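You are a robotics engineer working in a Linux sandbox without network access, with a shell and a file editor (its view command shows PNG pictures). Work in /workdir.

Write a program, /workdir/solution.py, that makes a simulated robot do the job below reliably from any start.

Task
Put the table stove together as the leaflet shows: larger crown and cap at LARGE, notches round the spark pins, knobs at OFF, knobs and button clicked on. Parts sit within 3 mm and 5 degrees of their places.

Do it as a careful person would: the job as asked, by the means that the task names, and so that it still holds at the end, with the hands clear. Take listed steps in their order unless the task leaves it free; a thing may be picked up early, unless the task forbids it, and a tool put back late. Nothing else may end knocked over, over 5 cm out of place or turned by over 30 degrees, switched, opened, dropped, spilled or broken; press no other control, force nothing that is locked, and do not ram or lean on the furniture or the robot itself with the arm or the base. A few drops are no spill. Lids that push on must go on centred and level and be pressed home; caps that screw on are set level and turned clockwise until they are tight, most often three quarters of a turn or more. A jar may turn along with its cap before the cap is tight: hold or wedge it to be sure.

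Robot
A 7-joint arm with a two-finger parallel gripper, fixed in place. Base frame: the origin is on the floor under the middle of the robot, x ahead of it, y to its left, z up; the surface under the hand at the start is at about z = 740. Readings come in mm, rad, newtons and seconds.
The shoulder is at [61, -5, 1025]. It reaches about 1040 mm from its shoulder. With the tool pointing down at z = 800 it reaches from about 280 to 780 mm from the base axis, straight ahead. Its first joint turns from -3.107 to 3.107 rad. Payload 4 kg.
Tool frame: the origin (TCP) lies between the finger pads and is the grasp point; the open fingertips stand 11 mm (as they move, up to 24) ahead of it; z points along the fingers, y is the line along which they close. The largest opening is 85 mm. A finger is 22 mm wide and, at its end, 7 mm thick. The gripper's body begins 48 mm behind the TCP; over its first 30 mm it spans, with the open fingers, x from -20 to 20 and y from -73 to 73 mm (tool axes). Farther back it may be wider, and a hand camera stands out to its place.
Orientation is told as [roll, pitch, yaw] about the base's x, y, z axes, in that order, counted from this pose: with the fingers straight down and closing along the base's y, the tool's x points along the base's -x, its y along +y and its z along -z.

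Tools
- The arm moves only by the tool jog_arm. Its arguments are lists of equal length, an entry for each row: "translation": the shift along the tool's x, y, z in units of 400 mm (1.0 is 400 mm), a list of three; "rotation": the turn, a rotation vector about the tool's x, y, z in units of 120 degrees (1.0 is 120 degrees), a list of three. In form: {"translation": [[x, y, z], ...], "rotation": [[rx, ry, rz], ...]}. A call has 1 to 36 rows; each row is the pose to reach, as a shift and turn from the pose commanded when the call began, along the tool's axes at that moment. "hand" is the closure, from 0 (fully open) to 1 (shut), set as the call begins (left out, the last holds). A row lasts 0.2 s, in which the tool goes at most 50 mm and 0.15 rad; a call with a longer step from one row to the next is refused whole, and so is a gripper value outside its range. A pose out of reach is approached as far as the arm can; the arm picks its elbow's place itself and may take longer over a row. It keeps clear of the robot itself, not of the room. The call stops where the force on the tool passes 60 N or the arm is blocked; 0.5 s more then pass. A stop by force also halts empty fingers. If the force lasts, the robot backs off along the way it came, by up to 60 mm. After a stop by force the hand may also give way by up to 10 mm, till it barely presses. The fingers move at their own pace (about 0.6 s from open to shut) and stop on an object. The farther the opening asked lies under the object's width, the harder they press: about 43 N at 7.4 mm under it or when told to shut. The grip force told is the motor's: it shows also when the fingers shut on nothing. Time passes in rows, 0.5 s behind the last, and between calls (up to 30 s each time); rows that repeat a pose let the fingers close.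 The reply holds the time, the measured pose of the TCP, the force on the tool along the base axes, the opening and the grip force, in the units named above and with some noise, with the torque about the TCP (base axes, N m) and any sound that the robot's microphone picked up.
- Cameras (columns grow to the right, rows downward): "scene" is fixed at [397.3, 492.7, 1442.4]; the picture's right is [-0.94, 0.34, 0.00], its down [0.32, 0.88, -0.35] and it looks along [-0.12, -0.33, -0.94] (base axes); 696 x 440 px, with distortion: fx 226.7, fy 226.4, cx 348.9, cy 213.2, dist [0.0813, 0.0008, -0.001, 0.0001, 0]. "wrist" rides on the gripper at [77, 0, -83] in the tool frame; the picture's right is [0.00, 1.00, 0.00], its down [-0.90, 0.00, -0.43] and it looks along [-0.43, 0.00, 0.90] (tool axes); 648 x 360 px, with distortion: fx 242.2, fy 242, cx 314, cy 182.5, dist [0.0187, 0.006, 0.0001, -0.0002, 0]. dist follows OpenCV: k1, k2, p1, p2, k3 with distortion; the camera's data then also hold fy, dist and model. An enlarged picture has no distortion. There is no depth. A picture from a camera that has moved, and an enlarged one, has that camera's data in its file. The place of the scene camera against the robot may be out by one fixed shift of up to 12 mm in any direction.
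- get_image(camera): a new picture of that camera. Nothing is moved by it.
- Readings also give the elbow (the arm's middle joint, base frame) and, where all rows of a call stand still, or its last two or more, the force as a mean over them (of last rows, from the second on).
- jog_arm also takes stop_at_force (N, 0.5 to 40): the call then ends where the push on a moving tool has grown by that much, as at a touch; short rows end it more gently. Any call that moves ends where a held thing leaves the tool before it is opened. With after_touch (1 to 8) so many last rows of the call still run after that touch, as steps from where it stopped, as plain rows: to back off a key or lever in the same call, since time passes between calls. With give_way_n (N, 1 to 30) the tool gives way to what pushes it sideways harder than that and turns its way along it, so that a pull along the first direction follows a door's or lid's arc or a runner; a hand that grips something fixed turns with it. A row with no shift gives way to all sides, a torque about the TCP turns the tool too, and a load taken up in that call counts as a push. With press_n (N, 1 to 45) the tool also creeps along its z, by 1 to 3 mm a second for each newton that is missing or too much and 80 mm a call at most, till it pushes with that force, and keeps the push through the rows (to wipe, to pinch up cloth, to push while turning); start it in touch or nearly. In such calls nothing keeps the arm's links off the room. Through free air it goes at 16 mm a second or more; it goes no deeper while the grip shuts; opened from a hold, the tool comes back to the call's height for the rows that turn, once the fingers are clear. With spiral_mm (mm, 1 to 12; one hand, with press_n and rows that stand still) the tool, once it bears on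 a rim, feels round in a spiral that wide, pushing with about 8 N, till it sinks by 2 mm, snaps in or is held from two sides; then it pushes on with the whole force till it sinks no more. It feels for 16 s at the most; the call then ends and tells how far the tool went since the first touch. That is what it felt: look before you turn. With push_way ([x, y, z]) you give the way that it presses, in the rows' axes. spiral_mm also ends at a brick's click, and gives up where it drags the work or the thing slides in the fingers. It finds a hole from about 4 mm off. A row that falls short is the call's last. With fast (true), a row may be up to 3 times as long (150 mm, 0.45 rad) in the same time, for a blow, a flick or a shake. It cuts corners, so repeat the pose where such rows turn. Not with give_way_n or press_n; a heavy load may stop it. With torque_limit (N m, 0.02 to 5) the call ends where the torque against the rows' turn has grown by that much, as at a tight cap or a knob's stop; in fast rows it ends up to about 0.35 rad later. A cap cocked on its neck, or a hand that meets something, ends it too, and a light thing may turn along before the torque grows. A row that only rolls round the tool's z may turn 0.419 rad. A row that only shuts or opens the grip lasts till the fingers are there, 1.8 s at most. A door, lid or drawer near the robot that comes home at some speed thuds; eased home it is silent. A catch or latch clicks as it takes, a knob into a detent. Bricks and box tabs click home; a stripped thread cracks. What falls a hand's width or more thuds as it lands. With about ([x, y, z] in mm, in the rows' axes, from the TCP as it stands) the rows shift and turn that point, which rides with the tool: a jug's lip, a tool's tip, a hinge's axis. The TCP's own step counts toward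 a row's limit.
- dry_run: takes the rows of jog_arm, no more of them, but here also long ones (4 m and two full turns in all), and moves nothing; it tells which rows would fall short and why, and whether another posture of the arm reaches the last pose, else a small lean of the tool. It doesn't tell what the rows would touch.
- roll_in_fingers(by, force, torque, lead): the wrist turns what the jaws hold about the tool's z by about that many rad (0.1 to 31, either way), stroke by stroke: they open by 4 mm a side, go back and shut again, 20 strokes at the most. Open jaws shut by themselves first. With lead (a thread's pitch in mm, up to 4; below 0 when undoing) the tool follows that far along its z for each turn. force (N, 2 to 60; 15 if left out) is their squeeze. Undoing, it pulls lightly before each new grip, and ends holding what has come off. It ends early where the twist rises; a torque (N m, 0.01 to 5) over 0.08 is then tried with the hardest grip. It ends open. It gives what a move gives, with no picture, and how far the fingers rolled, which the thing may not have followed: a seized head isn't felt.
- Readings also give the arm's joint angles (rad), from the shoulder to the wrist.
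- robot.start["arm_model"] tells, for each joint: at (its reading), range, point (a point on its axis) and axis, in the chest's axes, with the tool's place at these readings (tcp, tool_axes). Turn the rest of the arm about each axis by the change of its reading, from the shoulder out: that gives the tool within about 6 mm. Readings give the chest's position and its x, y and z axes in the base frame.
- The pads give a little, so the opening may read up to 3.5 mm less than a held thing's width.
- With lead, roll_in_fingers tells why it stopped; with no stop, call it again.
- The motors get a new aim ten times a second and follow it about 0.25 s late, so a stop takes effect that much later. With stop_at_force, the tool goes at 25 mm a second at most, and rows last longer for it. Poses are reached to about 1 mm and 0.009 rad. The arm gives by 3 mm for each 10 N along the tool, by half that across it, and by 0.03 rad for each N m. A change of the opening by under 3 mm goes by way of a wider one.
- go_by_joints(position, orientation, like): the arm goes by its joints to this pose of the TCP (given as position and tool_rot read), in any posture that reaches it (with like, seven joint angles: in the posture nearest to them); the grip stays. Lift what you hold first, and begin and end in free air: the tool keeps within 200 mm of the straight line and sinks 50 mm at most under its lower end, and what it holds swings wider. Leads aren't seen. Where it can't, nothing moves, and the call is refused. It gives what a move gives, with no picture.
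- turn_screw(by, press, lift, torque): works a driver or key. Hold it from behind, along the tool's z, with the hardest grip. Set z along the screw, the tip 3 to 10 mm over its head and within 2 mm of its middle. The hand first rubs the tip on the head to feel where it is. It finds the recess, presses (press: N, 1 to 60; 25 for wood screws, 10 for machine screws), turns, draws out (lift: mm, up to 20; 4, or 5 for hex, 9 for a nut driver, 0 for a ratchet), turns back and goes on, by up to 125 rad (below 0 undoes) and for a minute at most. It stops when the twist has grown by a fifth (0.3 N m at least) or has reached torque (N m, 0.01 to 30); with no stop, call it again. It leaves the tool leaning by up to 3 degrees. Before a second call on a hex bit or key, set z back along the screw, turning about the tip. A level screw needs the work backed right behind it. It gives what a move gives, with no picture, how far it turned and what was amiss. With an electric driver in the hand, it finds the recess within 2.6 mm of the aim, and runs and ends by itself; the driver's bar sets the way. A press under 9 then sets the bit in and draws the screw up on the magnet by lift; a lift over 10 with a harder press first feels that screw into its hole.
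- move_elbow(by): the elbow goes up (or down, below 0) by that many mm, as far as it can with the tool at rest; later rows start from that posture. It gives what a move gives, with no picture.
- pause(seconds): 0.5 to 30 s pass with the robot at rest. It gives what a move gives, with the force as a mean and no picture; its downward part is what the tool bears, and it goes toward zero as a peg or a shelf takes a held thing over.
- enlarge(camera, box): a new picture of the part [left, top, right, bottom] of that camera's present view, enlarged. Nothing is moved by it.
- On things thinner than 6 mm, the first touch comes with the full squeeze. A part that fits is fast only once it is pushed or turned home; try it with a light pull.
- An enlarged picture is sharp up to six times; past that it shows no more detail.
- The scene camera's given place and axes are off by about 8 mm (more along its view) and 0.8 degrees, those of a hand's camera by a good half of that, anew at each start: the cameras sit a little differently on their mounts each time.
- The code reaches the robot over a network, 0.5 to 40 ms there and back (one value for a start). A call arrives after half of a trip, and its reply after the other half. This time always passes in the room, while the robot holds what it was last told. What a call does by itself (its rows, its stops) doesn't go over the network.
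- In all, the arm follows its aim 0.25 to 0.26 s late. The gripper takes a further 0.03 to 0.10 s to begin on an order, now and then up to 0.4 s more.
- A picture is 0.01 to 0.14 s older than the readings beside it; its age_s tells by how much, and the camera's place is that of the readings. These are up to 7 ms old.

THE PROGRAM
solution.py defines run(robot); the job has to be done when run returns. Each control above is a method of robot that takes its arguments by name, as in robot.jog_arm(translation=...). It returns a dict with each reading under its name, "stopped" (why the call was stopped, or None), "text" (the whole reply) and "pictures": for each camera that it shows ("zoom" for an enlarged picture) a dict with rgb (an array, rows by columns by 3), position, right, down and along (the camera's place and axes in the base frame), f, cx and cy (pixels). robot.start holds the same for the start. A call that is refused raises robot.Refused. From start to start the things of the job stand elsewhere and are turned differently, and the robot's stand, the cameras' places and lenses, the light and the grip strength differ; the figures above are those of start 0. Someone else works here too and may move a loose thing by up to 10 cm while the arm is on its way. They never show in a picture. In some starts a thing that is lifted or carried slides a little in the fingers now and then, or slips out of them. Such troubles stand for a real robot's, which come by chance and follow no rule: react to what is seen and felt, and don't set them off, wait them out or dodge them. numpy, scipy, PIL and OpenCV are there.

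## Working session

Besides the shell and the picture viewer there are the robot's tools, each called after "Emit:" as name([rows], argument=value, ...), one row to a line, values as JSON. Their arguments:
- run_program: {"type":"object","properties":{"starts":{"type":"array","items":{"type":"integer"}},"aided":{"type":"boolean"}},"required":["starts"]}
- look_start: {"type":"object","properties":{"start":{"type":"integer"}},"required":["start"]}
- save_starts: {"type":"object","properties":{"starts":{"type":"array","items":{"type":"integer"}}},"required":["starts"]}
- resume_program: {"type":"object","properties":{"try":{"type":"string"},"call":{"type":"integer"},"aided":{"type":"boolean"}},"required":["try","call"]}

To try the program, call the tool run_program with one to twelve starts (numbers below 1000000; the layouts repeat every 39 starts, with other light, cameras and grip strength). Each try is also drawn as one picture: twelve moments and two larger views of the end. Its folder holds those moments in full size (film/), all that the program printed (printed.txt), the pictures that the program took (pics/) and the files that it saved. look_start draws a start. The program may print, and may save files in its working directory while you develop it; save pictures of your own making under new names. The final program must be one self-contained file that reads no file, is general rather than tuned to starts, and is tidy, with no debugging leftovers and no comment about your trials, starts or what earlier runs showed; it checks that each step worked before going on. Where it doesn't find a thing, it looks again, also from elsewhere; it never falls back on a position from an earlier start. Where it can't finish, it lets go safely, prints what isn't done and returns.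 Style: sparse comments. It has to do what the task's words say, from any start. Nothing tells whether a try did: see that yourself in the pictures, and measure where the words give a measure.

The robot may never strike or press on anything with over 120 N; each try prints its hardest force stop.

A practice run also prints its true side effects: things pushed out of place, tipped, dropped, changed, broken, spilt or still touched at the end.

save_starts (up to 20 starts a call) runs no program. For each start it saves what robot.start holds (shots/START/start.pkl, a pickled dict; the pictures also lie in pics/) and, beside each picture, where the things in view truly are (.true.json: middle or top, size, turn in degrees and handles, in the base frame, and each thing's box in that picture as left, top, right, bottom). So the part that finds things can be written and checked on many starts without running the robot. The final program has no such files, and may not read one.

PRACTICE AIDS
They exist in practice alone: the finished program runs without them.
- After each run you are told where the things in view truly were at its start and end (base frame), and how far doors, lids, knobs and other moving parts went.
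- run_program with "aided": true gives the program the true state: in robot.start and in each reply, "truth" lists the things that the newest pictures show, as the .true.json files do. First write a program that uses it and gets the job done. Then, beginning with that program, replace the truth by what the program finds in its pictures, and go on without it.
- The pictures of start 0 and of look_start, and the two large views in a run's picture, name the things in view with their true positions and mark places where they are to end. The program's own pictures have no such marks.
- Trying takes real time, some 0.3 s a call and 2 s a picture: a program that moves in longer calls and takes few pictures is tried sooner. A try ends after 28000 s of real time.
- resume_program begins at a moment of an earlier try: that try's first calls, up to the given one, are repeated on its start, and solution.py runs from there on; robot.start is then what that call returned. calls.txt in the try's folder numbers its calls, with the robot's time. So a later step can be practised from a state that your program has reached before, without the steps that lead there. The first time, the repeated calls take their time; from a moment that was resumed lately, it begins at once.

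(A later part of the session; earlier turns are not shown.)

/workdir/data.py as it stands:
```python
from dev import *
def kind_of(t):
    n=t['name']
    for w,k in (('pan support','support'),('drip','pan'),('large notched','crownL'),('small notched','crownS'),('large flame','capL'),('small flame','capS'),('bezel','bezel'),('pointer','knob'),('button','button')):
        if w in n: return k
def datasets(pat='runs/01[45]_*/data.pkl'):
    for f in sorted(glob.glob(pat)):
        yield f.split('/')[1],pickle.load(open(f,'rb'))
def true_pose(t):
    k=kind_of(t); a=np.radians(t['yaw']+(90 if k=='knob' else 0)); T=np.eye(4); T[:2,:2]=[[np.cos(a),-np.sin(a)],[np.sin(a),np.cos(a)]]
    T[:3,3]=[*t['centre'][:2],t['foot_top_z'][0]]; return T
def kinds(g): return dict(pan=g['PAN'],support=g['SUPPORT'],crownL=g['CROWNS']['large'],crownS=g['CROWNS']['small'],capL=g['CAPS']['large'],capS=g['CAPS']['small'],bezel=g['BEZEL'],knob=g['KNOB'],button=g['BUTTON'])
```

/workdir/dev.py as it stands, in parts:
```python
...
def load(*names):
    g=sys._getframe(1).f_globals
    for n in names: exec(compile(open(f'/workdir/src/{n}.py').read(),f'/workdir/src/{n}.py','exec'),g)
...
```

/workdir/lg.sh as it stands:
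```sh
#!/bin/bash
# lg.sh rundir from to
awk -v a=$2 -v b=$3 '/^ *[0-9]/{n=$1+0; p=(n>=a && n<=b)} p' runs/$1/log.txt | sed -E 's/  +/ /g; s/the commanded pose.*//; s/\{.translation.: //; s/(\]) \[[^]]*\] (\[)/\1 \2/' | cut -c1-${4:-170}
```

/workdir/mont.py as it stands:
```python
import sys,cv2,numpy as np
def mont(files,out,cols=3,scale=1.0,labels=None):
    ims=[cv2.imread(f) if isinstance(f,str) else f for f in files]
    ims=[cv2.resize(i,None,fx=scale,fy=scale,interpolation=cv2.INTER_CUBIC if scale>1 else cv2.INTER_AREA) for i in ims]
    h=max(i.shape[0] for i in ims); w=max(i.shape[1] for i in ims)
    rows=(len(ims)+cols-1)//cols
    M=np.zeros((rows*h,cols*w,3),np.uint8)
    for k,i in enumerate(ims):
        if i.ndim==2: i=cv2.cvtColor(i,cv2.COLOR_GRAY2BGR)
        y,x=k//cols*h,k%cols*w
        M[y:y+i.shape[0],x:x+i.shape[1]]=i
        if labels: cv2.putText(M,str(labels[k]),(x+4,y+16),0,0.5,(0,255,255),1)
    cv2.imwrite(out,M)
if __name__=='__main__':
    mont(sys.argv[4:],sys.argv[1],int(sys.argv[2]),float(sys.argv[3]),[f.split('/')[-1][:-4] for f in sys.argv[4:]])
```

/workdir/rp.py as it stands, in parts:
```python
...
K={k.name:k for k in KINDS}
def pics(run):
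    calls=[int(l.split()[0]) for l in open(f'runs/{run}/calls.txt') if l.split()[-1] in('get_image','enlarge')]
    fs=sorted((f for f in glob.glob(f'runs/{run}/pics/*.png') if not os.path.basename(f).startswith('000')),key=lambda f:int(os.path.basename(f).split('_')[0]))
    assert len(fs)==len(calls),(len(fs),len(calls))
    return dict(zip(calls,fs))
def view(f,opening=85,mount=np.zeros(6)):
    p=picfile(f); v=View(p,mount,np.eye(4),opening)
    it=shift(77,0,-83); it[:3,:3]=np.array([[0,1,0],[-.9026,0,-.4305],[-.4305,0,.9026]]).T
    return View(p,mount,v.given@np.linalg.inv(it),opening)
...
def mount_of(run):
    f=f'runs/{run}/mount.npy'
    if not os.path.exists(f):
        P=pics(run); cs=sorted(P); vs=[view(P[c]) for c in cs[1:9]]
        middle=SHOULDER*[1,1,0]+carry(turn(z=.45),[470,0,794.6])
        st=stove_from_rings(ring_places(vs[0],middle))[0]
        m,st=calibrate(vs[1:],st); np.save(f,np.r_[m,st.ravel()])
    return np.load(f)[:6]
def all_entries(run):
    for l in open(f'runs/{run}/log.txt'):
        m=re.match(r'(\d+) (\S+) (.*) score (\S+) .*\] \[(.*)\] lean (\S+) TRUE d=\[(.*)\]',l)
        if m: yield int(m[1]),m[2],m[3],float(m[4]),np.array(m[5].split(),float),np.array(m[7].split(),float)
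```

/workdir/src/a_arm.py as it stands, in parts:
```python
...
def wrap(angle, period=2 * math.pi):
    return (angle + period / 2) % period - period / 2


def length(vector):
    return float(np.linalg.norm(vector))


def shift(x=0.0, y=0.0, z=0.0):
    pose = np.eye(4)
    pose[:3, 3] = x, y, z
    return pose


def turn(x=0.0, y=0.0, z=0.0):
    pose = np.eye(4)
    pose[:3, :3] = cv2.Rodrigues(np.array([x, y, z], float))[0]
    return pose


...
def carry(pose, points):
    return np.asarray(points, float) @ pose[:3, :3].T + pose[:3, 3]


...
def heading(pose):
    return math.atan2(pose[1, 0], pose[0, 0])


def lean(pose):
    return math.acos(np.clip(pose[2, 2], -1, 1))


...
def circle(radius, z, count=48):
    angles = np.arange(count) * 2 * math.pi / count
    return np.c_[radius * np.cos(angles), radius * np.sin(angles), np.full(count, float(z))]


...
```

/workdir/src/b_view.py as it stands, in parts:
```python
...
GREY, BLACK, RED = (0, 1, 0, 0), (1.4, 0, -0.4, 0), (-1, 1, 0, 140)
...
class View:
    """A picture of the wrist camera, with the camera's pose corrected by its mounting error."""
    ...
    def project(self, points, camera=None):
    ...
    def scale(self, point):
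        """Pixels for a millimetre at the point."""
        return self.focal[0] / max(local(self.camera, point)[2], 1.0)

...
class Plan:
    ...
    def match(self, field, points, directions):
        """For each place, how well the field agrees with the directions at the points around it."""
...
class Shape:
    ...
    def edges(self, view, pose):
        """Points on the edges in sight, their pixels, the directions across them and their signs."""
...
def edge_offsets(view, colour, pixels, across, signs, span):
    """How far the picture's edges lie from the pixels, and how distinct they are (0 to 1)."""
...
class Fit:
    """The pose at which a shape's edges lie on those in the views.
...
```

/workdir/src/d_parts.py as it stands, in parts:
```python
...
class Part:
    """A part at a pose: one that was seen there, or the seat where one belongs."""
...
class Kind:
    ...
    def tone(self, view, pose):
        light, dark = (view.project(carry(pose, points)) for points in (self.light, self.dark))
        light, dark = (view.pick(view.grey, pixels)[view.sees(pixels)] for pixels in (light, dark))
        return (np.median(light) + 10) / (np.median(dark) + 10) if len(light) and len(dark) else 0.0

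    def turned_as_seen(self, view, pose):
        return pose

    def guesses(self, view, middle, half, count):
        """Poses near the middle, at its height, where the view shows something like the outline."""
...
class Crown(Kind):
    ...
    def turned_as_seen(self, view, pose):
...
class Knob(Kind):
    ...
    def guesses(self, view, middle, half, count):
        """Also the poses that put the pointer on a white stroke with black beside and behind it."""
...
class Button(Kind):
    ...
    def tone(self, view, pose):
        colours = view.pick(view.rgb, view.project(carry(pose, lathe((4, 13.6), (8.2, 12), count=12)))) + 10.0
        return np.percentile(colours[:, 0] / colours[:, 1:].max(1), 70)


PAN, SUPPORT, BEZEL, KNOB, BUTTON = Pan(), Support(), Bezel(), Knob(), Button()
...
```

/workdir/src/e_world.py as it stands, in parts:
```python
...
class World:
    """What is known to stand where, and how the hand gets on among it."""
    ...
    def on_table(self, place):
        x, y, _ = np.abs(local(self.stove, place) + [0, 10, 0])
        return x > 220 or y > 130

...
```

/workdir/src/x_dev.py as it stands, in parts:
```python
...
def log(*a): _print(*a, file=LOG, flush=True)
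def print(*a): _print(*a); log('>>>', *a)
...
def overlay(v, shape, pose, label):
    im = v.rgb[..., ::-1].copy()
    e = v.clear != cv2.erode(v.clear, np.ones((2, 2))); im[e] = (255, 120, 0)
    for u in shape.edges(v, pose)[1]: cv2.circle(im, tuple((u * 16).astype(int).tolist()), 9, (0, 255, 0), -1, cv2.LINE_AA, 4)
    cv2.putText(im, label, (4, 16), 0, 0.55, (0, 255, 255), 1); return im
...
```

View /workdir/v/m1.png

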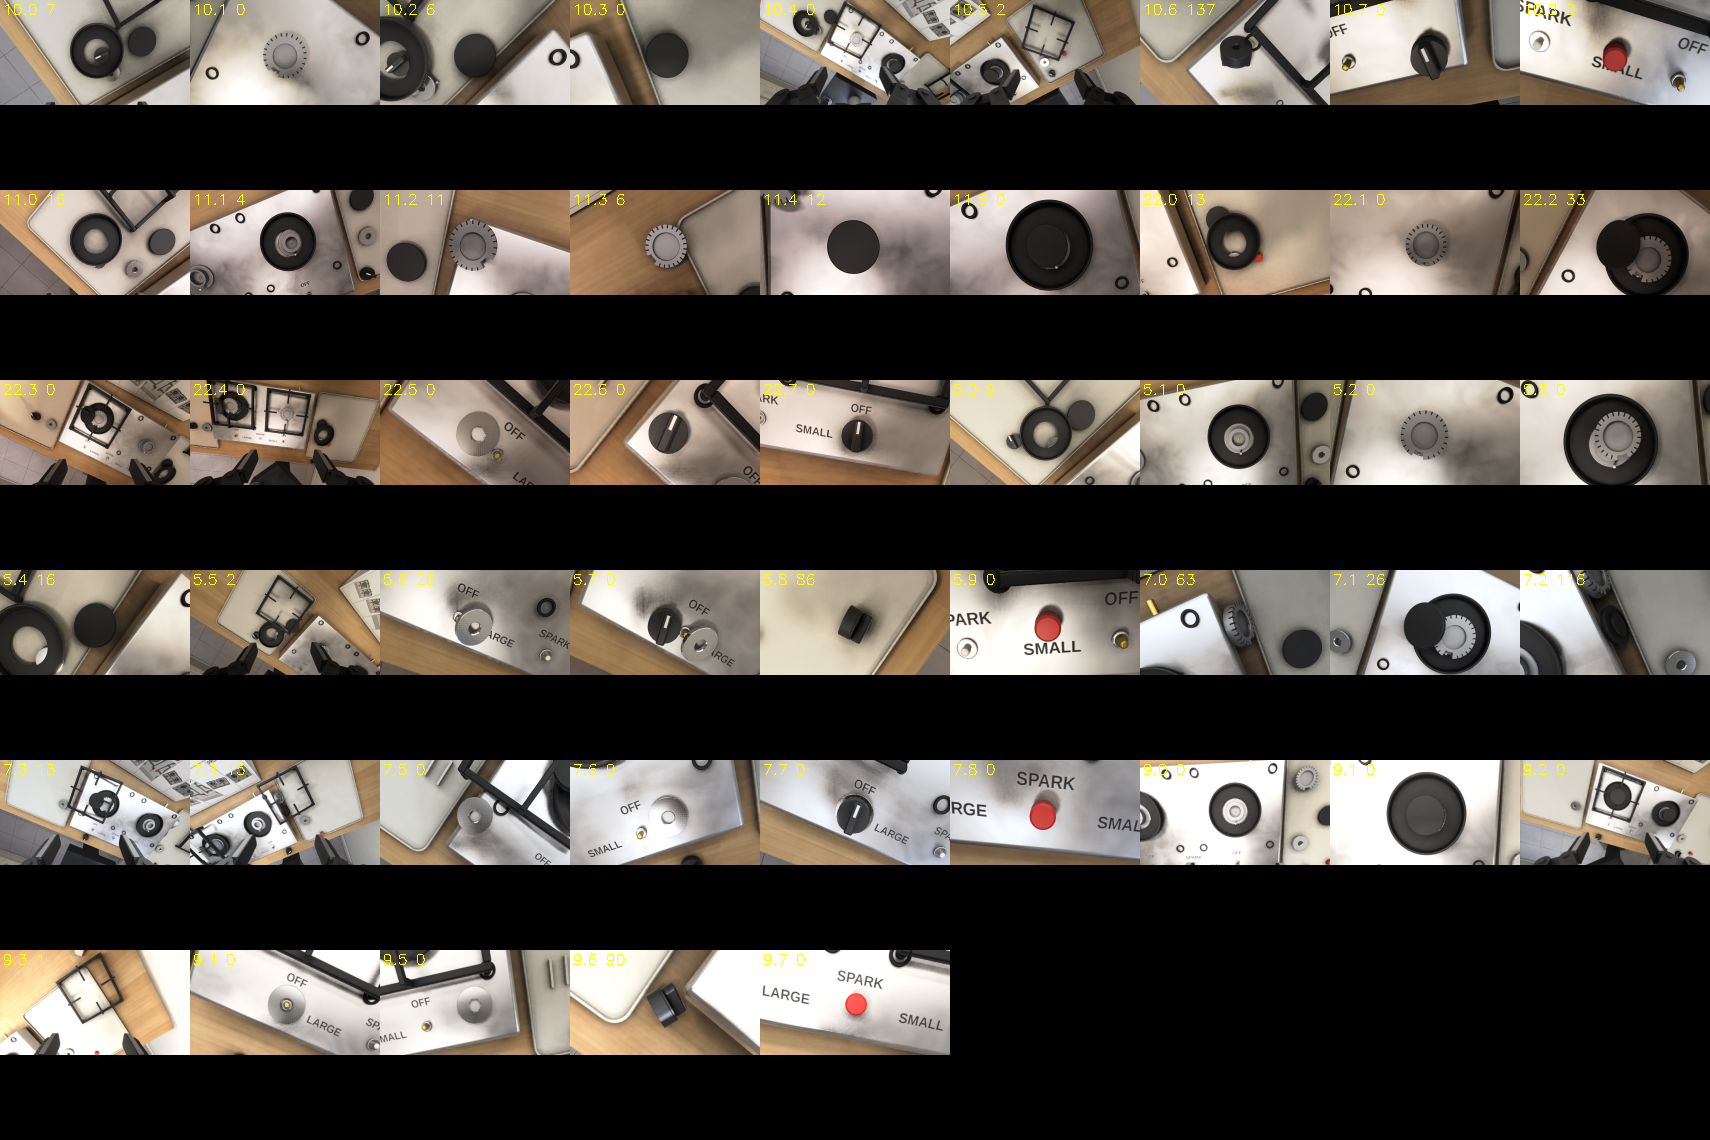

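```bash
cd /workdir; cat > dr.py <<'E'
from rp import *
import time
def drops(pat='runs/02[2-9]_*/drops.pkl'):
    for f in sorted(glob.glob(pat)):
        for i,d in enumerate(pickle.load(open(f,'rb'))):
            d['id']=f"{f.split('/')[1][1:3]}_{f.split('/')[1][9:]}.{i}"; d['K']=K[d['kind']]
            d['V']=[View({k:v for k,v in p.items() if v is not None},d['mount'],t,o) for p,t,o in d['views']]
            d['c']=np.array(d['truth']['centre'],float)
            w=World(d['stove'],-1); w.trays=d['trays']; w.leaflet=d['leaflet']; w.filled=[w.seats[i] for i in d['filled']]; w.loose=[Part(K[n],p) for n,p in d['loose']]; d['W']=w
            yield d
def mid(k,pose): return carry(pose,[0,0,k.height/2])
E
cat > t23.py <<'E'
from dr import *
for d in drops():
    k=d['K']; v=d['V'][0]; w=d['W']; t0=time.time()
    if d['id'].endswith('10.0'): print(d['truth'])
    place=d['at'][:3,3].copy(); cands=[]
    for level in np.r_[3,18,33,55,67,79]:
        for g in k.guesses(v,np.r_[place[:2],w.table[2,3]+level],200,3):
            over=not w.on_table(g[:3,3])
            if over and level<50: continue
            f=Fit(k.rough,g,[v],[4,4,6,.15,.15,.06],4)
            if f.sight>.6: cands.append((f.score,f.pose))
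    cands.sort(key=lambda c:-c[0]); out=[]
    for s,p in cands:
        if all(length(v.project(mid(k,p))-v.project(mid(k,q)))>0.6*k.radius*v.scale(p[:3,3]) for _,q in out): out.append((s,p))
    e=[length(v.project(mid(k,p))-v.project(d['c']))/v.scale(d['c']) for s,p in out]
    i=int(np.argmin(e)) if e else -1
    print(d['id'],k.name,d['truth']['tilt'],'rank',i,'of',len(e),*([] if i<0 else ['err %.1f dz %.1f score %.2f'%(e[i],mid(k,out[i][1])[2]-d['c'][2],out[i][0])]),np.round([s for s,p in out[:4]],2),'%.1fs'%(time.time()-t0))
E
python3 t23.py
```

```text
{'name': 'drip pan', 'centre': [346.0, 477.0, 758.0], 'size': [112.0, 112.0, 14.0], 'yaw': -95.0, 'tilt': 7, 'foot_top_z': [743.0, 772.0]}
22_10.0 drip pan 7 rank 0 of 4 err 0.4 dz -0.1 score 0.90 [0.9  0.17 0.16 0.14] 0.2s
22_10.1 large crown 0 rank 5 of 7 err 121.8 dz 2.1 score 0.13 [0.37 0.35 0.26 0.23] 0.2s
22_10.2 large cap 6 rank 0 of 5 err 0.3 dz -1.7 score 1.00 [1.   0.32 0.25 0.24] 0.2s
22_10.3 small cap 0 rank 0 of 7 err 0.5 dz 9.9 score 0.88 [0.88 0.6  0.49 0.42] 0.2s
22_10.4 pan support 0 rank 0 of 4 err 0.4 dz -0.2 score 0.89 [0.89 0.35 0.24 0.21] 0.8s
22_10.5 pan support 2 rank 0 of 1 err 0.1 dz -0.5 score 0.98 [0.98] 1.1s
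22_10.6 knob 137 rank 1 of 12 err 3.7 dz 10.5 score 0.71 [0.86 0.71 0.4  0.4 ] 2.6s
22_10.7 knob 0 rank 0 of 4 err 0.6 dz 7.4 score 0.76 [0.76 0.42 0.38 0.25] 2.6s
22_10.8 spark button 0 rank 0 of 2 err 0.9 dz -1.4 score 0.58 [0.58 0.08] 0.1s
22_11.0 drip pan 16 rank 0 of 5 err 0.4 dz 0.6 score 0.89 [0.89 0.2  0.14 0.14] 0.3s
22_11.1 drip pan 4 rank 0 of 4 err 0.8 dz -0.1 score 0.94 [0.94 0.22 0.14 0.14] 0.2s
22_11.2 large crown 11 rank 0 of 5 err 119.4 dz 27.2 score 0.35 [0.35 0.29 0.24 0.21] 0.2s
22_11.3 small crown 6 rank 0 of 5 err 1.0 dz 1.1 score 0.71 [0.71 0.67 0.36 0.33] 0.2s
22_11.4 large cap 12 rank 0 of 4 err 0.7 dz -5.4 score 1.00 [1.   0.78 0.45 0.39] 0.1s
22_11.5 small cap 0 rank 3 of 6 err 141.8 dz -69.7 score 0.33 [0.42 0.42 0.33 0.33] 0.2s
22_22.0 drip pan 13 rank 0 of 6 err 0.4 dz 0.0 score 0.74 [0.74 0.16 0.15 0.15] 0.2s
22_22.1 small crown 0 rank 3 of 4 err 100.7 dz 13.7 score 0.19 [0.6  0.53 0.47 0.19] 0.1s
22_22.2 large cap 33 rank 0 of 4 err 0.6 dz -7.3 score 0.75 [0.75 0.52 0.26 0.25] 0.1s
22_22.3 pan support 0 rank 0 of 2 err 0.6 dz -0.3 score 0.77 [0.77 0.29] 0.8s
22_22.4 pan support 0 rank 0 of 3 err 1.2 dz 0.3 score 0.97 [0.97 0.37 0.35] 0.8s
22_22.5 knob bezel 0 rank 0 of 3 err 1.0 dz 4.0 score 0.80 [0.8  0.34 0.32] 0.1s
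22_22.6 knob 0 rank 0 of 8 err 1.0 dz 6.2 score 1.00 [1.   0.5  0.43 0.43] 2.6s
22_22.7 knob 0 rank 0 of 8 err 0.9 dz -5.1 score 1.00 [1.   0.67 0.61 0.36] 2.6s
22_5.0 drip pan 9 rank 0 of 3 err 0.5 dz 1.1 score 0.83 [0.83 0.15 0.15] 0.2s
22_5.1 drip pan 0 rank 0 of 6 err 1.1 dz -2.5 score 0.95 [0.95 0.19 0.17 0.17] 0.2s
22_5.2 large crown 0 rank 5 of 6 err 122.6 dz -7.3 score 0.15 [0.4  0.35 0.26 0.21] 0.2s
22_5.3 small crown 0 rank 0 of 4 err 1.3 dz 3.2 score 0.72 [0.72 0.32 0.17 0.17] 0.1s
22_5.4 large cap 16 rank 0 of 4 err 0.5 dz 6.0 score 0.98 [0.98 0.63 0.3  0.22] 0.2s
22_5.5 pan support 2 rank 0 of 4 err 0.9 dz -0.3 score 0.92 [0.92 0.26 0.2  0.17] 1.3s
22_5.6 knob bezel 26 rank 0 of 4 err 3.7 dz 12.2 score 0.75 [0.75 0.36 0.29 0.25] 0.2s
22_5.7 knob 0 rank 0 of 8 err 0.6 dz -0.7 score 0.91 [0.91 0.51 0.36 0.3 ] 2.8s
22_5.8 knob 86 rank 1 of 14 err 243.2 dz 48.6 score 0.34 [0.34 0.34 0.32 0.32] 2.9s
22_5.9 spark button 0 rank 0 of 3 err 1.9 dz 0.5 score 1.00 [1.   0.25 0.17] 0.2s
22_7.0 small crown 63 rank 3 of 4 err 48.7 dz 37.5 score 0.14 [0.77 0.27 0.2  0.14] 0.2s
22_7.1 large cap 26 rank 0 of 5 err 1.0 dz -3.2 score 0.68 [0.68 0.41 0.36 0.32] 0.2s
22_7.2 small cap 116 rank 1 of 4 err 1.6 dz -14.1 score 0.37 [0.66 0.37 0.28 0.15] 0.2s
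22_7.3 pan support 13 rank 0 of 4 err 4.2 dz 3.0 score 0.48 [0.48 0.29 0.27 0.24] 0.9s
22_7.4 pan support 15 rank 0 of 2 err 12.0 dz -26.5 score 0.41 [0.41 0.26] 1.0s
22_7.5 knob bezel 0 rank 0 of 4 err 1.1 dz 3.0 score 0.68 [0.68 0.54 0.4  0.27] 0.2s
22_7.6 knob bezel 0 rank 1 of 5 err 64.6 dz -35.2 score 0.54 [0.54 0.54 0.42 0.22] 0.2s
22_7.7 knob 0 rank 0 of 7 err 1.1 dz 12.1 score 0.68 [0.68 0.5  0.48 0.4 ] 2.7s
22_7.8 spark button 0 rank 0 of 6 err 1.0 dz -3.5 score 1.00 [1.   0.33 0.31 0.21] 0.2s
22_9.0 drip pan 0 rank 0 of 5 err 0.2 dz -2.8 score 0.99 [0.99 0.44 0.18 0.17] 0.1s
22_9.1 small cap 0 rank 0 of 4 err 150.6 dz -68.5 score 0.88 [0.88 0.33 0.29 0.28] 0.2s
22_9.2 pan support 0 rank 0 of 2 err 0.4 dz -0.3 score 0.81 [0.81 0.28] 0.8s
22_9.3 pan support 1 rank 1 of 2 err 188.2 dz 34.8 score 0.16 [0.24 0.16] 1.0s
22_9.4 knob bezel 0 rank 0 of 3 err 0.6 dz -0.3 score 0.70 [0.7  0.54 0.3 ] 0.2s
22_9.5 knob bezel 0 rank 0 of 5 err 0.2 dz 2.7 score 0.72 [0.72 0.57 0.28 0.27] 0.2s
22_9.6 knob 90 rank 0 of 11 err 3.8 dz 28.8 score 0.43 [0.43 0.42 0.4  0.39] 2.6s
22_9.7 spark button 0 rank 0 of 5 err 0.5 dz -5.3 score 1.00 [1.   0.35 0.32 0.27] 0.2s
```

```bash
cd /workdir; cat > t24.py <<'E'
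from dr import *
rng=np.random.default_rng(0)
def study(k,views,guess):
    ray=views[0].eye-guess[:3,3]; ray/=ray[2]
    axes=shift(z=k.height/2)
    level=shift(*guess[:3,3])@turn(z=heading(guess))
    tilts=[(0,0)]+[(.3*math.cos(a),.3*math.sin(a)) for a in np.arange(6)*math.pi/3]
    fits=[Fit(k.rough,shift(*ray*dz)@level@axes@turn(*t)@np.linalg.inv(axes),views,[5,5,8,.2,.2,.1*bool(k.period)],6,axes=axes) for dz in (-14,0,14) for t in tilts]
    fits.sort(key=lambda f:-f.score)
    out=[]
    for f in fits[:3]:
        f=Fit(k.rough,f.pose,views,[3,3,4,.1,.1,.05*bool(k.period)],3,axes=axes)
        out.append(Fit(k.shape,k.turned_as_seen(views[0],f.pose),views,[1,1,2,.05,.05,.05*bool(k.period)],1.5,axes=axes))
    return max(out,key=lambda f:f.score)
if __name__=='__main__':
  ims=[]
  for d in drops():
    k=d['K']; t0=time.time(); views=[d['V'][2],d['V'][4]]
    if d['truth']['tilt']>45: continue
    ray=views[0].eye-d['c']; ray/=ray[2]
    g=shift(*d['c']+ray*rng.uniform(-12,12)+np.r_[rng.normal(0,1.5,2),0]-[0,0,k.height/2])@turn(z=math.radians(d['truth']['yaw'])*(k is SUPPORT))
    f=study(k,views,g)
    print(d['id'],k.name,d['truth']['tilt'],'%.0f'%math.degrees(lean(f.pose)),(mid(k,f.pose)-d['c']).round(1),np.round(f.scores,2),'tone %.1f'%k.tone(views[0],f.pose),'yaw %.0f'%math.degrees(wrap(heading(f.pose)-math.radians(d['truth']['yaw']+90*(k is KNOB)),k.period or 1e-6)),'%.1fs'%(time.time()-t0))
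    cv2.imwrite(f"v/d_{d['id']}.jpg",np.hstack([overlay(v,[(k.shape,f.pose)]) [:360] for v in views]) if views[0].rgb.shape==views[1].rgb.shape else overlay(views[1],[(k.shape,f.pose)]))
E
python3 t24.py
```

```text
22_10.0 drip pan 7 7 [ 0.2 -0.5  0.4] [0.92 0.87] tone 2.0 yaw -0 0.4s
22_10.1 large crown 0 0 [ 0.3 -0.5 -0.3] [0.92 0.88] tone 3.1 yaw 0 0.3s
22_10.2 large cap 6 5 [-0.3 -0.4  0.9] [1.   0.87] tone 3.0 yaw -0 0.3s
22_10.3 small cap 0 1 [-0.1 -0.2 -1.2] [0.97 0.94] tone 2.5 yaw 0 0.3s
22_10.4 pan support 0 0 [0.5 0.2 0.1] [0.88 0.97] tone 3.8 yaw 0 1.5s
22_10.5 pan support 2 2 [-0.2 -0.1 -0.8] [0.98 0.99] tone 2.9 yaw -0 1.4s
22_10.7 knob 0 0 [ 0.1 -0.  -0.1] [0.9  0.92] tone 3.5 yaw -1 0.3s
22_10.8 spark button 0 1 [ 0.4 -0.3 -0.4] [0.69 0.86] tone 3.0 yaw -0 0.3s
22_11.0 drip pan 16 16 [ 0.4 -0.   1.1] [0.93 0.94] tone 3.0 yaw 0 0.4s
22_11.1 drip pan 4 4 [0.  0.4 0.6] [0.92 0.96] tone 2.5 yaw -0 0.4s
22_11.2 large crown 11 12 [0.4 0.8 0.6] [0.93 0.94] tone 2.9 yaw 0 0.3s
22_11.3 small crown 6 6 [ 0.7  0.5 -0.1] [0.99 0.98] tone 3.9 yaw -0 0.3s
22_11.4 large cap 12 11 [-0.1  0.2  0.3] [1.   0.98] tone 3.4 yaw 0 0.3s
22_11.5 small cap 0 1 [ 1.   1.1 -1.9] [0.98 0.76] tone 1.0 yaw -0 0.3s
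22_22.0 drip pan 13 13 [-0.4  0.3  0.2] [0.69 0.63] tone 3.7 yaw -0 0.4s
22_22.1 small crown 0 0 [-0.9  0.4 -0.4] [0.85 0.9 ] tone 3.1 yaw 0 0.3s
22_22.2 large cap 33 32 [-1.  -0.3 -0.4] [0.71 0.6 ] tone 5.4 yaw -0 0.3s
22_22.3 pan support 0 0 [-0.2  0.4 -0.4] [0.78 0.85] tone 4.0 yaw 0 1.5s
22_22.4 pan support 0 0 [-1.1  0.4 -0.5] [0.96 0.96] tone 3.9 yaw 0 1.5s
22_22.5 knob bezel 0 6 [-0.7 -0.9  1.6] [0.74 0.66] tone 1.0 yaw -0 0.3s
22_22.6 knob 0 1 [-0.7  0.8 -0.6] [1.   0.93] tone 3.3 yaw -0 0.3s
22_22.7 knob 0 0 [-0.8  0.1 -1. ] [1. 1.] tone 5.5 yaw -0 0.3s
22_5.0 drip pan 9 9 [ 0.1 -0.   1.3] [0.89 0.86] tone 2.9 yaw -0 0.4s
22_5.1 drip pan 0 2 [-0.2  0.5  0.5] [0.86 0.8 ] tone 3.1 yaw -0 0.4s
22_5.2 large crown 0 0 [ 0.3  0.8 -0.5] [0.97 0.95] tone 2.8 yaw -0 0.3s
22_5.3 small crown 0 0 [ 0.  -0.2  0.1] [0.93 0.97] tone 3.3 yaw -0 0.3s
22_5.4 large cap 16 15 [ 0.4  0.1 -0.5] [0.94 0.92] tone 2.4 yaw -0 0.3s
22_5.5 pan support 2 2 [ 0.9  0.7 -0.7] [0.87 0.87] tone 2.6 yaw 0 1.4s
22_5.6 knob bezel 26 26 [0.1 0.6 0.6] [0.82 0.75] tone 1.0 yaw -0 0.3s
22_5.7 knob 0 0 [0.  0.5 0.2] [0.92 0.93] tone 3.7 yaw -0 0.3s
22_5.9 spark button 0 0 [-0.1  0.5  0.2] [0.96 0.85] tone 3.0 yaw 0 0.3s
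22_7.1 large cap 26 26 [-0.7 -0.7 -0.3] [0.75 0.74] tone 4.0 yaw -0 0.3s
22_7.3 pan support 13 13 [ 0.2 -0.8 -0.5] [0.87 0.87] tone 2.5 yaw -0 1.4s
22_7.4 pan support 15 15 [-0.6 -1.  -0.6] [0.95 0.93] tone 2.8 yaw 0 1.5s
22_7.5 knob bezel 0 0 [-0.8 -1.   1.2] [0.82 0.85] tone 1.0 yaw 0 0.3s
22_7.6 knob bezel 0 0 [-0.5 -0.3  0.2] [0.62 0.89] tone 1.0 yaw -0 0.3s
22_7.7 knob 0 43 [6.8 1.2 9. ] [0.36 0.45] tone 2.8 yaw 171 0.3s
22_7.8 spark button 0 1 [-0.5 -0.2  0.2] [0.93 0.99] tone 3.2 yaw -0 0.3s
22_9.0 drip pan 0 0 [-0.4  0.1  0.8] [0.71 0.75] tone 2.9 yaw 0 0.4s
22_9.1 small cap 0 3 [-0.3  1.2  0. ] [0.63 0.51] tone 1.0 yaw -0 0.3s
22_9.2 pan support 0 0 [-0.3 -0.1 -0.3] [0.8  0.86] tone 3.3 yaw 0 1.4s
22_9.3 pan support 1 1 [ 0.5  0.3 -1.1] [0.97 0.98] tone 2.7 yaw 0 1.4s
22_9.4 knob bezel 0 1 [-0.2  0.7 -0.7] [0.74 0.6 ] tone 1.0 yaw -0 0.3s
22_9.5 knob bezel 0 3 [ 0.   0.7 -0.9] [0.73 0.68] tone 1.0 yaw 0 0.3s
22_9.7 spark button 0 1 [ 0.   1.  -0.6] [1.   0.98] tone 3.3 yaw 0 0.3s
```

```bash
cd /workdir; cat > t25.py <<'E'
from rp import *
import collections
S=collections.defaultdict(list)
for r in sorted(glob.glob('runs/02[01]_*')):
    best={}
    for c,who,name,s,p,d in all_entries(r.split('/')[1]):
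        key=(c,who.split('<')[0],name.split()[-1]); best[key]=max(best.get(key,(0,0)),(s,length(d[:2])))
    for (c,w,n),(s,e) in best.items(): S[w,n].append(s)
for k in sorted(S):
    if k[0] in('measure','pick','check_load'): print(k,len(S[k]),np.sort(S[k])[:6])
q=[]
for r in sorted(glob.glob('runs/02[012]_*')):
    J=np.array([[float(x) for x in m[1].split()] for l in open(r+'/log.txt') if (m:=re.match(r' +\d+ (?:jog|go_) .*?\] \[([^]]*)\]',l))])
    print(r[5:],np.abs(J[5:]).max(0),J[-1,2])
E
python3 t25.py; python3 -c "
import json;d=json.load(open('start0/pics/000_scene.true.json' if __import__('os').path.exists('start0/pics/000_scene.true.json') else sorted(__import__('glob').glob('shots/0/pics/*scene*.true.json'))[0]))
t=d if isinstance(d,list) else d.get('things',d)
for e in t:
    if any(w in e['name'] for w in ('stove','tray','leaflet')): print(e)
"; grep -h -B3 -A3 'left the\|no longer\|slipped' runs/020_start3/log.txt runs/021_start37/log.txt | sed -E 's/  +/ /g' | cut -c1-230 | head -30
```

```text
('check_load', 'bezel') 22 [0.73 0.78 0.83 0.84 0.84 0.86]
('check_load', 'button') 12 [0.48 0.74 0.85 0.87 0.89 0.91]
('check_load', 'cap') 16 [0.64 0.65 0.75 0.77 0.78 0.8 ]
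('check_load', 'crown') 21 [0.86 0.88 0.89 0.9  0.9  0.9 ]
('check_load', 'knob') 25 [0.61 0.62 0.7  0.82 0.84 0.88]
('check_load', 'pan') 19 [0.46 0.49 0.55 0.57 0.6  0.61]
('check_load', 'support') 16 [0.66 0.71 0.83 0.85 0.85 0.86]
('measure', 'bezel') 16 [0.77 0.82 0.84 0.86 0.86 0.87]
('measure', 'button') 7 [0.98 0.99 0.99 0.99 0.99 0.99]
('measure', 'cap') 16 [0.77 0.82 0.83 0.84 0.85 0.85]
('measure', 'crown') 18 [0.52 0.95 0.95 0.96 0.96 0.97]
('measure', 'knob') 17 [0.5  0.81 0.81 0.84 0.88 0.88]
('measure', 'pan') 19 [0.76 0.79 0.8  0.8  0.81 0.82]
('measure', 'support') 16 [0.95 0.95 0.95 0.95 0.95 0.96]
('pick', 'bezel') 42 [0.71 0.71 0.72 0.73 0.76 0.76]
('pick', 'button') 17 [0.79 0.81 0.84 0.84 0.84 0.86]
('pick', 'cap') 41 [0.46 0.49 0.51 0.51 0.58 0.59]
('pick', 'crown') 49 [0.48 0.56 0.67 0.67 0.69 0.74]
('pick', 'knob') 39 [0.44 0.5  0.69 0.85 0.85 0.85]
('pick', 'pan') 47 [0.32 0.34 0.41 0.46 0.47 0.48]
('pick', 'support') 40 [0.67 0.86 0.86 0.88 0.88 0.89]
020_start1 [1.49 1.28 1.23 2.46 1.12 1.78 2.22] -0.76
020_start2 [1.25 1.14 1.24 2.35 0.61 1.43 2.81] 0.35
020_start22 [1.82 1.38 1.07 2.44 0.84 1.88 2.4 ] -0.45
020_start3 [1.24 1.17 1.3  2.45 0.82 1.47 1.86] 0.19
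020_start4 [1.2  1.21 0.8  2.5  0.8  1.4  2.29] -0.11
020_start6 [1.66 1.35 0.85 2.18 0.58 2.01 2.27] -0.23
021_start15 [1.8  1.25 0.74 2.37 0.87 1.42 2.28] -0.22
021_start22 [2.   1.37 1.07 2.22 0.94 1.88 2.4 ] -0.02
021_start24 [1.17 1.33 1.14 2.32 0.68 1.67 2.02] 0.07
021_start26 [1.7  1.37 1.13 2.21 0.82 1.73 2.21] -0.43
021_start32 [1.   1.32 1.1  2.34 0.77 1.65 2.21] 0.17
021_start36 [1.71 1.42 0.79 2.25 0.71 1.62 2.1 ] -0.36
021_start37 [1.27 1.19 1.1  2.48 0.9  1.47 2.  ] -0.36
021_start8 [1.24 1.04 0.81 2.48 1.23 1.58 2.17] 0.04
022_start10 [2.19 1.39 1.88 2.44 1.19 1.65 2.21] -0.98
022_start11 [1.54 1.22 1.34 2.48 1.2  1.57 2.32] -0.08
022_start22 [1.77 1.37 1.03 2.44 1.01 1.89 2.1 ] -0.71
022_start5 [2.71 1.73 1.24 2.45 1.14 1.63 2.11] -0.46
022_start7 [2.71 1.78 1.28 2.48 1.28 1.64 2.67] -0.52
022_start9 [1.87 1.31 1.02 2.36 0.73 1.63 2.32] -0.14
{'name': 'table stove', 'centre': [445.0, 84.0, 780.0], 'size': [440.0, 280.0, 80.0], 'yaw': -89.0, 'tilt': 0, 'foot_top_z': [740.0, 820.0], 'box': [241, 104, 359, 248]}
{'name': 'small burner tray', 'centre': [464.0, -313.0, 745.0], 'size': [300.0, 350.0, 11.0], 'yaw': -89.0, 'tilt': 0, 'foot_top_z': [740.0, 751.0], 'box': [208, 48, 319, 136]}
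{'name': 'stove leaflet', 'centre': [774.0, 68.0, 873.0], 'size': [420.0, 193.0, 265.0], 'yaw': -85.0, 'tilt': 0, 'foot_top_z': [740.0, 1005.0], 'box': [64, 86, 244, 281]}
127 pick<fill small crown score 0.92 sight 0.84 swell 0.1 [-0.8 -0.1 0.2 -0.5 0.2 0.2] [ 577.2 -289.3 744. ] lean 0.3 TRUE d=[ 0.2 -0.3 0. ] yaw -0 tilt 0
127 slide_fit<pick small crown score 0.91 sight 0.84 swell 0.1 [-0. -0. -0. -0. 0.1 0. ] [ 577.1 -289.3 744. ] lean 0.4 TRUE d=[ 0.2 -0.3 -0. ] yaw -0 tilt 0
 128 jog {'translation': 3} [ 577.7 -289.3 804.8] [-0.27 0.93 0.48 1.26 -0.44 1.04 0.1 ] [-0.1 0.3 -0.5] 49.7 23.0 
 129 jog {'translation': 19} [ 563.6 -266.8 882.5] [-0.27 0.77 0.42 1.3 -0.32 1.13 0.42] [ 0.1 -0.1 -0.4] 0.0 18.8 stopped in row 7: the held thing left the tool; the commande
>>> the arm was stopped on its way: stopped in row 7: the held thing left the tool; the commanded pose is now the measured one
 130 jog {'translation': 4, 'hand': 0.28823529411764703} [ 563.5 -267.6 882.6] [-0.27 0.77 0.42 1.29 -0.32 1.13 0.42] [-0.3 0.3 -0.1] 60.7 0.0 
 131 jog {'translation': 4} [ 562.1 -266.5 928.4] [-0.27 0.72 0.43 1.23 -0.29 1.24 0.4 ] [-0.6 -0.3 -0.1] 60.7 0.0 
 132 jog {'translation': 6} [ 534.2 -405. 995.6] [-0.46 0.7 0.52 1.09 -0.37 1.27 0.22] [ 0.3 -0.3 -0.5] 60.7 0.1 
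--
51 pick<fill drip pan score 0.34 sight 0.72 swell 0.1 [ 0.2 0. 5.1 -5.5 1.3 0. ] [287.5 512.8 739. ] lean 5.6 TRUE d=[-0.4 0.5 -5.1] yaw -0 tilt 0
51 pick<fill drip pan score 0.35 sight 0.71 swell 0.1 [-0. -0.1 10. -5.7 1.4 -0. ] [287.3 512.6 738.7] lean 5.9 TRUE d=[-0.5 0.3 -5.4] yaw -0 tilt 0
 52 jog {'translation': 3} [338.7 542.4 803.8] [ 0.9 1.11 -0.42 0.88 0.27 1.36 0.89] [ 0.3 -0.9 0.3] 0.1 30.9 
 53 jog {'translation': 13} [335. 537.6 793.3] [ 0.9 1.12 -0.42 0.89 0.27 1.36 0.89] [-1.1 -1. -7. ] 0.1 30.1 stopped in row 2: the held thing left the tool; the commande
>>> drip pan the arm was stopped on its way: stopped in row 2: the held thing left the t
 54 jog {'translation': 12} [261.4 453.5 940.2] [ 0.99 0.43 -0.23 1.7 0.15 0.83 -0.13] [ 0.1 0.3 -0.7] 0.1 30.4 
56 recognise<examine drip pan score 1.00 sight 1.00 swell 0.1 [ 0. 0. -0.1 0.5 -0.5 -0.3] [287. 513.3 743.9] lean 0.6 TRUE d=[-0. 1.2 -0.1] yaw 0 tilt 0
 57 jog {'translation': 2} [263.3 456.7 909.9] [ 1. 0.48 -0.22 1.73 0.16 0.76 -0.14] [-0.2 -0.3 0.4] 0.1 31.1 
```

```bash
cd /workdir; ./lg.sh 021_start37 44 53 190; cat > t26.py <<'E'
from rp import *
for r in sys.argv[1:]:
    L=[(int(m[1]),np.array(m[2].split(),float),np.array(m[3].split(),float)) for l in open('runs/'+r+'/log.txt') if (m:=re.match(r' +(\d+) (?:jog|go_) .*?\[([^]]*)\] \[([^]]*)\]',l))]
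    i=int(np.argmax([abs(q[0]) for c,p,q in L]))
    for c,p,q in L[max(0,i-8):i+6]: print(c,p,q)
E
python3 t26.py 022_start5
```

```text
44 recognise<examine drip pan score 0.99 sight 1.00 swell 0.1 [ 0. -0. 0. 0.2 0.1 0. ] [289. 513.5 744.2] lean 0.9 TRUE d=[0. 0.4 0.2] yaw -0 tilt 0
 45 jog 4, 'hand': 0.8} [264. 456.6 907.2] [0. 0.7 0. ] 16.9 0.1 
 46 jog 11} [340.2 541.5 825.7] [ 0.2 0.4 -0.9] 16.9 0.1 
47 measure<pick drip pan score 0.86 sight 1.00 swell 0.1 [-0.4 -0.1 -0. -0.6 -0.2 -0. ] [288.6 513.4 744.1] lean 0.4 TRUE d=[-0.4 0.4 0.1] yaw -0 tilt 0
47 measure<pick drip pan score 0.73 sight 0.91 swell 0.1 [-0. -0. -0. -0. 0. 0.] [288.6 513.4 744.1] lean 0.4 TRUE d=[-0.4 0.4 0.1] yaw -0 tilt 0
47 measure<pick drip pan score 0.73 sight 0.91 swell 0.1 [-0.1 -0.1 -0. 0. -0. 0. ] [288.5 513.3 743.8] lean 0.0 TRUE d=[-0.5 0.3 -0.2] yaw -0 tilt 0
 48 jog 2} [338.4 541.5 818.9] [-0.1 0.7 0.3] 16.9 0.0 
 49 jog 9, 'stop_at_force': 4} [337.9 541.7 773.8] [ 0.1 -0.1 -0.5] 16.9 0.1 
 50 jog 4, 'hand': 1.0} [337.5 541.8 773.4] [-0.8 -0.4 -0.6] 3.0 33.3 
51 pick<fill drip pan score 0.48 sight 0.70 swell 0.1 [-0.1 -0.2 0.3 -0.1 -0.1 0. ] [287.5 513.6 743.9] lean 0.2 TRUE d=[-0.5 0.6 -0.1] yaw -0 tilt 0
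51 pick<fill drip pan score 0.34 sight 0.71 swell 0.1 [-0.5 -0.1 0.1 -5. 0. 0. ] [287.1 512.8 739.4] lean 5.1 TRUE d=[-0.9 0.4 -4.6] yaw -0 tilt 0
51 pick<fill drip pan score 0.35 sight 0.72 swell 0.1 [ 0.2 0.1 0.2 -5.4 1.2 -0. ] [287.5 512.9 739.1] lean 5.6 TRUE d=[-0.3 0.6 -4.9] yaw 0 tilt 0
51 pick<fill drip pan score 0.34 sight 0.72 swell 0.1 [ 0.2 0.1 0.1 -5.4 1.2 -0. ] [287.5 512.9 739. ] lean 5.6 TRUE d=[-0.3 0.5 -5. ] yaw -0 tilt 0
51 pick<fill drip pan score 0.34 sight 0.72 swell 0.1 [ 0.2 0. 5.1 -5.5 1.3 0. ] [287.5 512.8 739. ] lean 5.6 TRUE d=[-0.4 0.5 -5.1] yaw -0 tilt 0
51 pick<fill drip pan score 0.35 sight 0.71 swell 0.1 [-0. -0.1 10. -5.7 1.4 -0. ] [287.3 512.6 738.7] lean 5.9 TRUE d=[-0.5 0.3 -5.4] yaw -0 tilt 0
 52 jog 3} [338.7 542.4 803.8] [ 0.3 -0.9 0.3] 0.1 30.9 
 53 jog 13} [335. 537.6 793.3] [-1.1 -1. -7. ] 0.1 30.1 stopped in row 2: the held thing left the tool; the commande
>>> drip pan the arm was stopped on its way: stopped in row 2: the held thing left the t
339 [ 432.9 -346.6  771.9] [-0.97  0.84 -0.36  1.61  0.39  0.76 -0.28]
340 [ 432.9 -346.6  771.9] [-0.97  0.84 -0.36  1.61  0.39  0.76 -0.28]
342 [ 432.6 -348.   801.6] [-0.98  0.79 -0.38  1.59  0.36  0.83 -0.26]
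343 [ 386.2 -112.2  886.8] [-0.74  0.36 -0.52  2.06  0.26  0.78 -0.67]
344 [364.1  -3.1 887.8] [-0.49  0.29 -0.58  2.17  0.24  0.74 -0.86]
345 [364.1  -3.1 887.8] [-0.49  0.29 -0.58  2.17  0.24  0.74 -0.86]
346 [ 371.3 -105.8  990.1] [-0.89  0.22 -0.67  1.85  0.14  1.18 -0.17]
348 [340.  -22.4 927.5] [-0.75  0.23 -0.78  2.1   0.19  0.95 -0.23]
351 [252.6 -80.5 795.2] [-2.71  1.73 -0.85  2.45  0.67  0.48  1.72]
354 [337.9 -25.8 921.8] [-0.74  0.24 -0.76  2.12  0.2   0.93 -0.23]
356 [337.9 -25.7 921.8] [-0.74  0.24 -0.76  2.12  0.2   0.93 -0.22]
357 [365.8 -27.4 871.9] [-0.63  0.35 -0.67  2.19  0.34  0.69 -0.38]
359 [368.2 -28.1 868. ] [-0.62  0.36 -0.66  2.19  0.36  0.68 -0.39]
360 [370.4 -26.6 822.8] [-0.5   0.47 -0.54  2.24  0.48  0.53 -0.51]
```

```bash
cd /workdir; ./lg.sh 022_start5 346 354 200;  for r in runs/02[01]_*; do grep -A12 'measure<pick drip pan' $r/log.txt | grep -A12 "'hand': 1.0" | grep -E '^ +[0-9]+ jog' | head -2 | awk '{printf "%s/%s ", $(NF-1), $NF}'; grep 'slide drip' $r/log.txt | sed -E 's/  +/ /g' | cut -c15-70 | head -1; done; grep -B8 -A2 'the arm was stopped' runs/022_*/log.txt | grep -E ' jog|>>>' | sed -E 's/  +/ /g' | cut -c1-200 | head
```

```text
 346 jog 6} [ 371.3 -105.8 990.1] [-0.1 -0.8 0.6] 85.0 0.0 
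 348 jog 5} [340. -22.4 927.5] [0. 0.6 0.5] 85.0 0.1 
 351 jog 18} [252.6 -80.5 795.2] [-0.6 -0.9 0.2] 85.0 0.0 
DROP spark button from [144. -74. 64.] to [ 59. -93. 8.] tilt 0 rest 1
 354 jog 18} [337.9 -25.8 921.8] [-0.3 0. 0.8] 85.0 0.0 
 [ 0.3 0.2 0.3 0.2 -0.5 0. ] 4.9
 [-0.8 -0.3 -0.4 0.3 0.4 -0. ] 4.9
 [ 0.9 0.1 0.6 0.5 -1. -0. ] 3.6
 [-1.1 1. -0.5 0.4 -0.4 -0. ] 3.6
 [-0.2 0.1 -0.6 0.8 0.4 -0. ] 5.0
 [ 0.2 0.1 -0.9 0.5 -1. 0. ] 4.7
3.8/27.7 3.8/27.4  [-0.5 0.5 -0.8 -0. 0. 0. ] [-0.5 0.5 -0.7 0. 0. -0. ] 3
4.8/38.8 4.8/38.7  [-0.3 -0.1 -0.5 -0.1 -0. 0. ] [-0.3 -0.1 -0.5 -0.1 -0. 
5.0/32.4 5.0/32.3  [-0.4 0.2 -0.8 -0.1 -0. -0. ] [-0.3 0.1 -0.7 -0.2 -0. 0
4.5/35.1 4.5/34.6  [-1.3 0.1 0. 0.5 0. -0. ] [-1.2 0.1 -0. 0.4 0. -0. ] 4.
4.9/25.7 4.9/25.3  [ 0. 0. -0.3 -0.2 -0. -0. ] [ 0. 0. -0.2 -0.3 -0. -0. ]
4.9/32.7 4.9/32.0  [-0. 0.1 -0.6 -0.4 -0. -0. ] [ 0. -0. -0.5 -0.5 -0. -0.
3.0/33.3 0.1/30.9  [ 1.8 0.7 -1.3 1.2 -2. -0. ] [ 1.8 0.7 -1.3 1.2 -2. 0. 
3.9/34.1 17.0/0.1  [-1.1 1. 0.3 0.2 -0.6 0. ] [-1. 0.9 0.3 0.1 -0.6 0. ] 4
```

```bash
cd /workdir; ls runs/021_start37/f00[45]*; python3 mont.py v/m1.png 3 0.9 runs/021_start37/f0047_measure.jpg runs/021_start37/f0051_pick.jpg $(ls runs/021_start37/f00[56]*_pick.jpg | sed -n 2p)
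```

```text
runs/021_start37/f0042_recognise.jpg
runs/021_start37/f0044_recognise.jpg
runs/021_start37/f0047_measure.jpg
runs/021_start37/f0051_pick.jpg
runs/021_start37/f0056_recognise.jpg
runs/021_start37/f0058_recognise.jpg
```

View /workdir/v/m1.png

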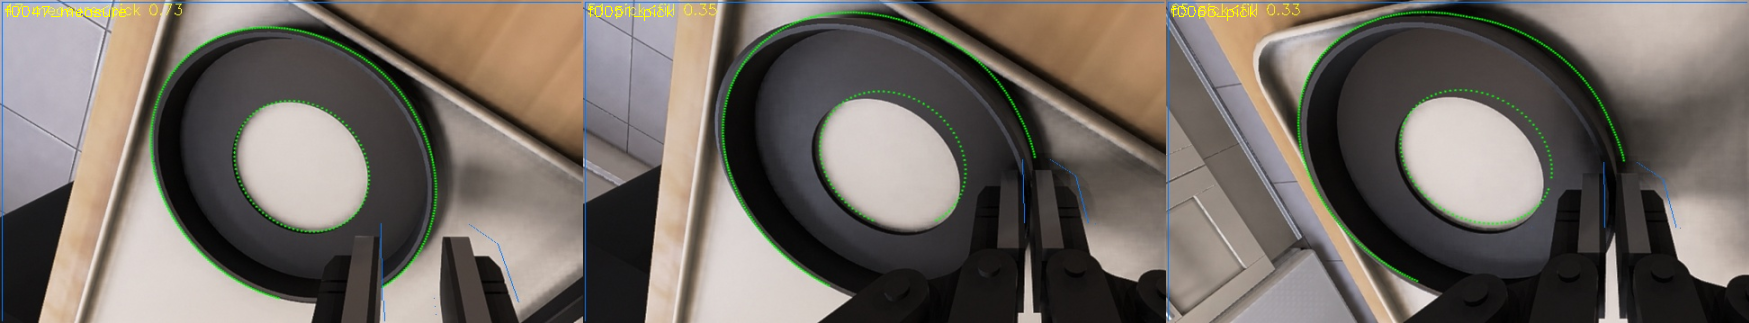

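```bash
cd /workdir; cat > t27.py <<'E'
from rp import *
ims=[]
for run in ('021_start37','021_start36','021_start24','020_start2'):
    P=pics(run); m=mount_of(run); seen=set()
    for c,who,name,s,p,d in all_entries(run):
        if who.startswith('pick') and name=='drip pan' and c not in seen and len(seen)<2:
            seen.add(c); v=view(P[c],4.5,m); f=Fit(PAN.shape,shift(*p),[v],[.5,.5,.3,.005,.005,0],1.5)
            pts,px,ac,sg,_=PAN.shape.edges(v,f.pose); sc=v.scale(p); off,dis=edge_offsets(v,BLACK,px,ac,sg,max(1.5,.5*sc))
            im=np.clip((v.rgb[...,::-1]/255.)**.7*255,0,255).astype(np.uint8).copy()
            for u,o,di in zip(px,off-f.swell*sg,dis):
                cv2.circle(im,tuple((u*16).astype(int).tolist()),12,(0,255,0) if abs(o)<.45*max(1.5,.5*sc) and di>.5 else (0,0,255) if di>.5 else (255,0,0),-1,cv2.LINE_AA,4)
            cv2.putText(im,f'{run} {c} {f.score:.2f} {sc:.1f}px/mm',(4,16),0,.55,(0,255,255),1); cv2.imwrite(f'v/p{len(ims)}.png',im); ims.append(f'v/p{len(ims)}.png')
os.system('python3 mont.py v/m1.png 3 1 '+' '.join(ims[:6]))
E
python3 t27.py
```

```text
(no output)
```

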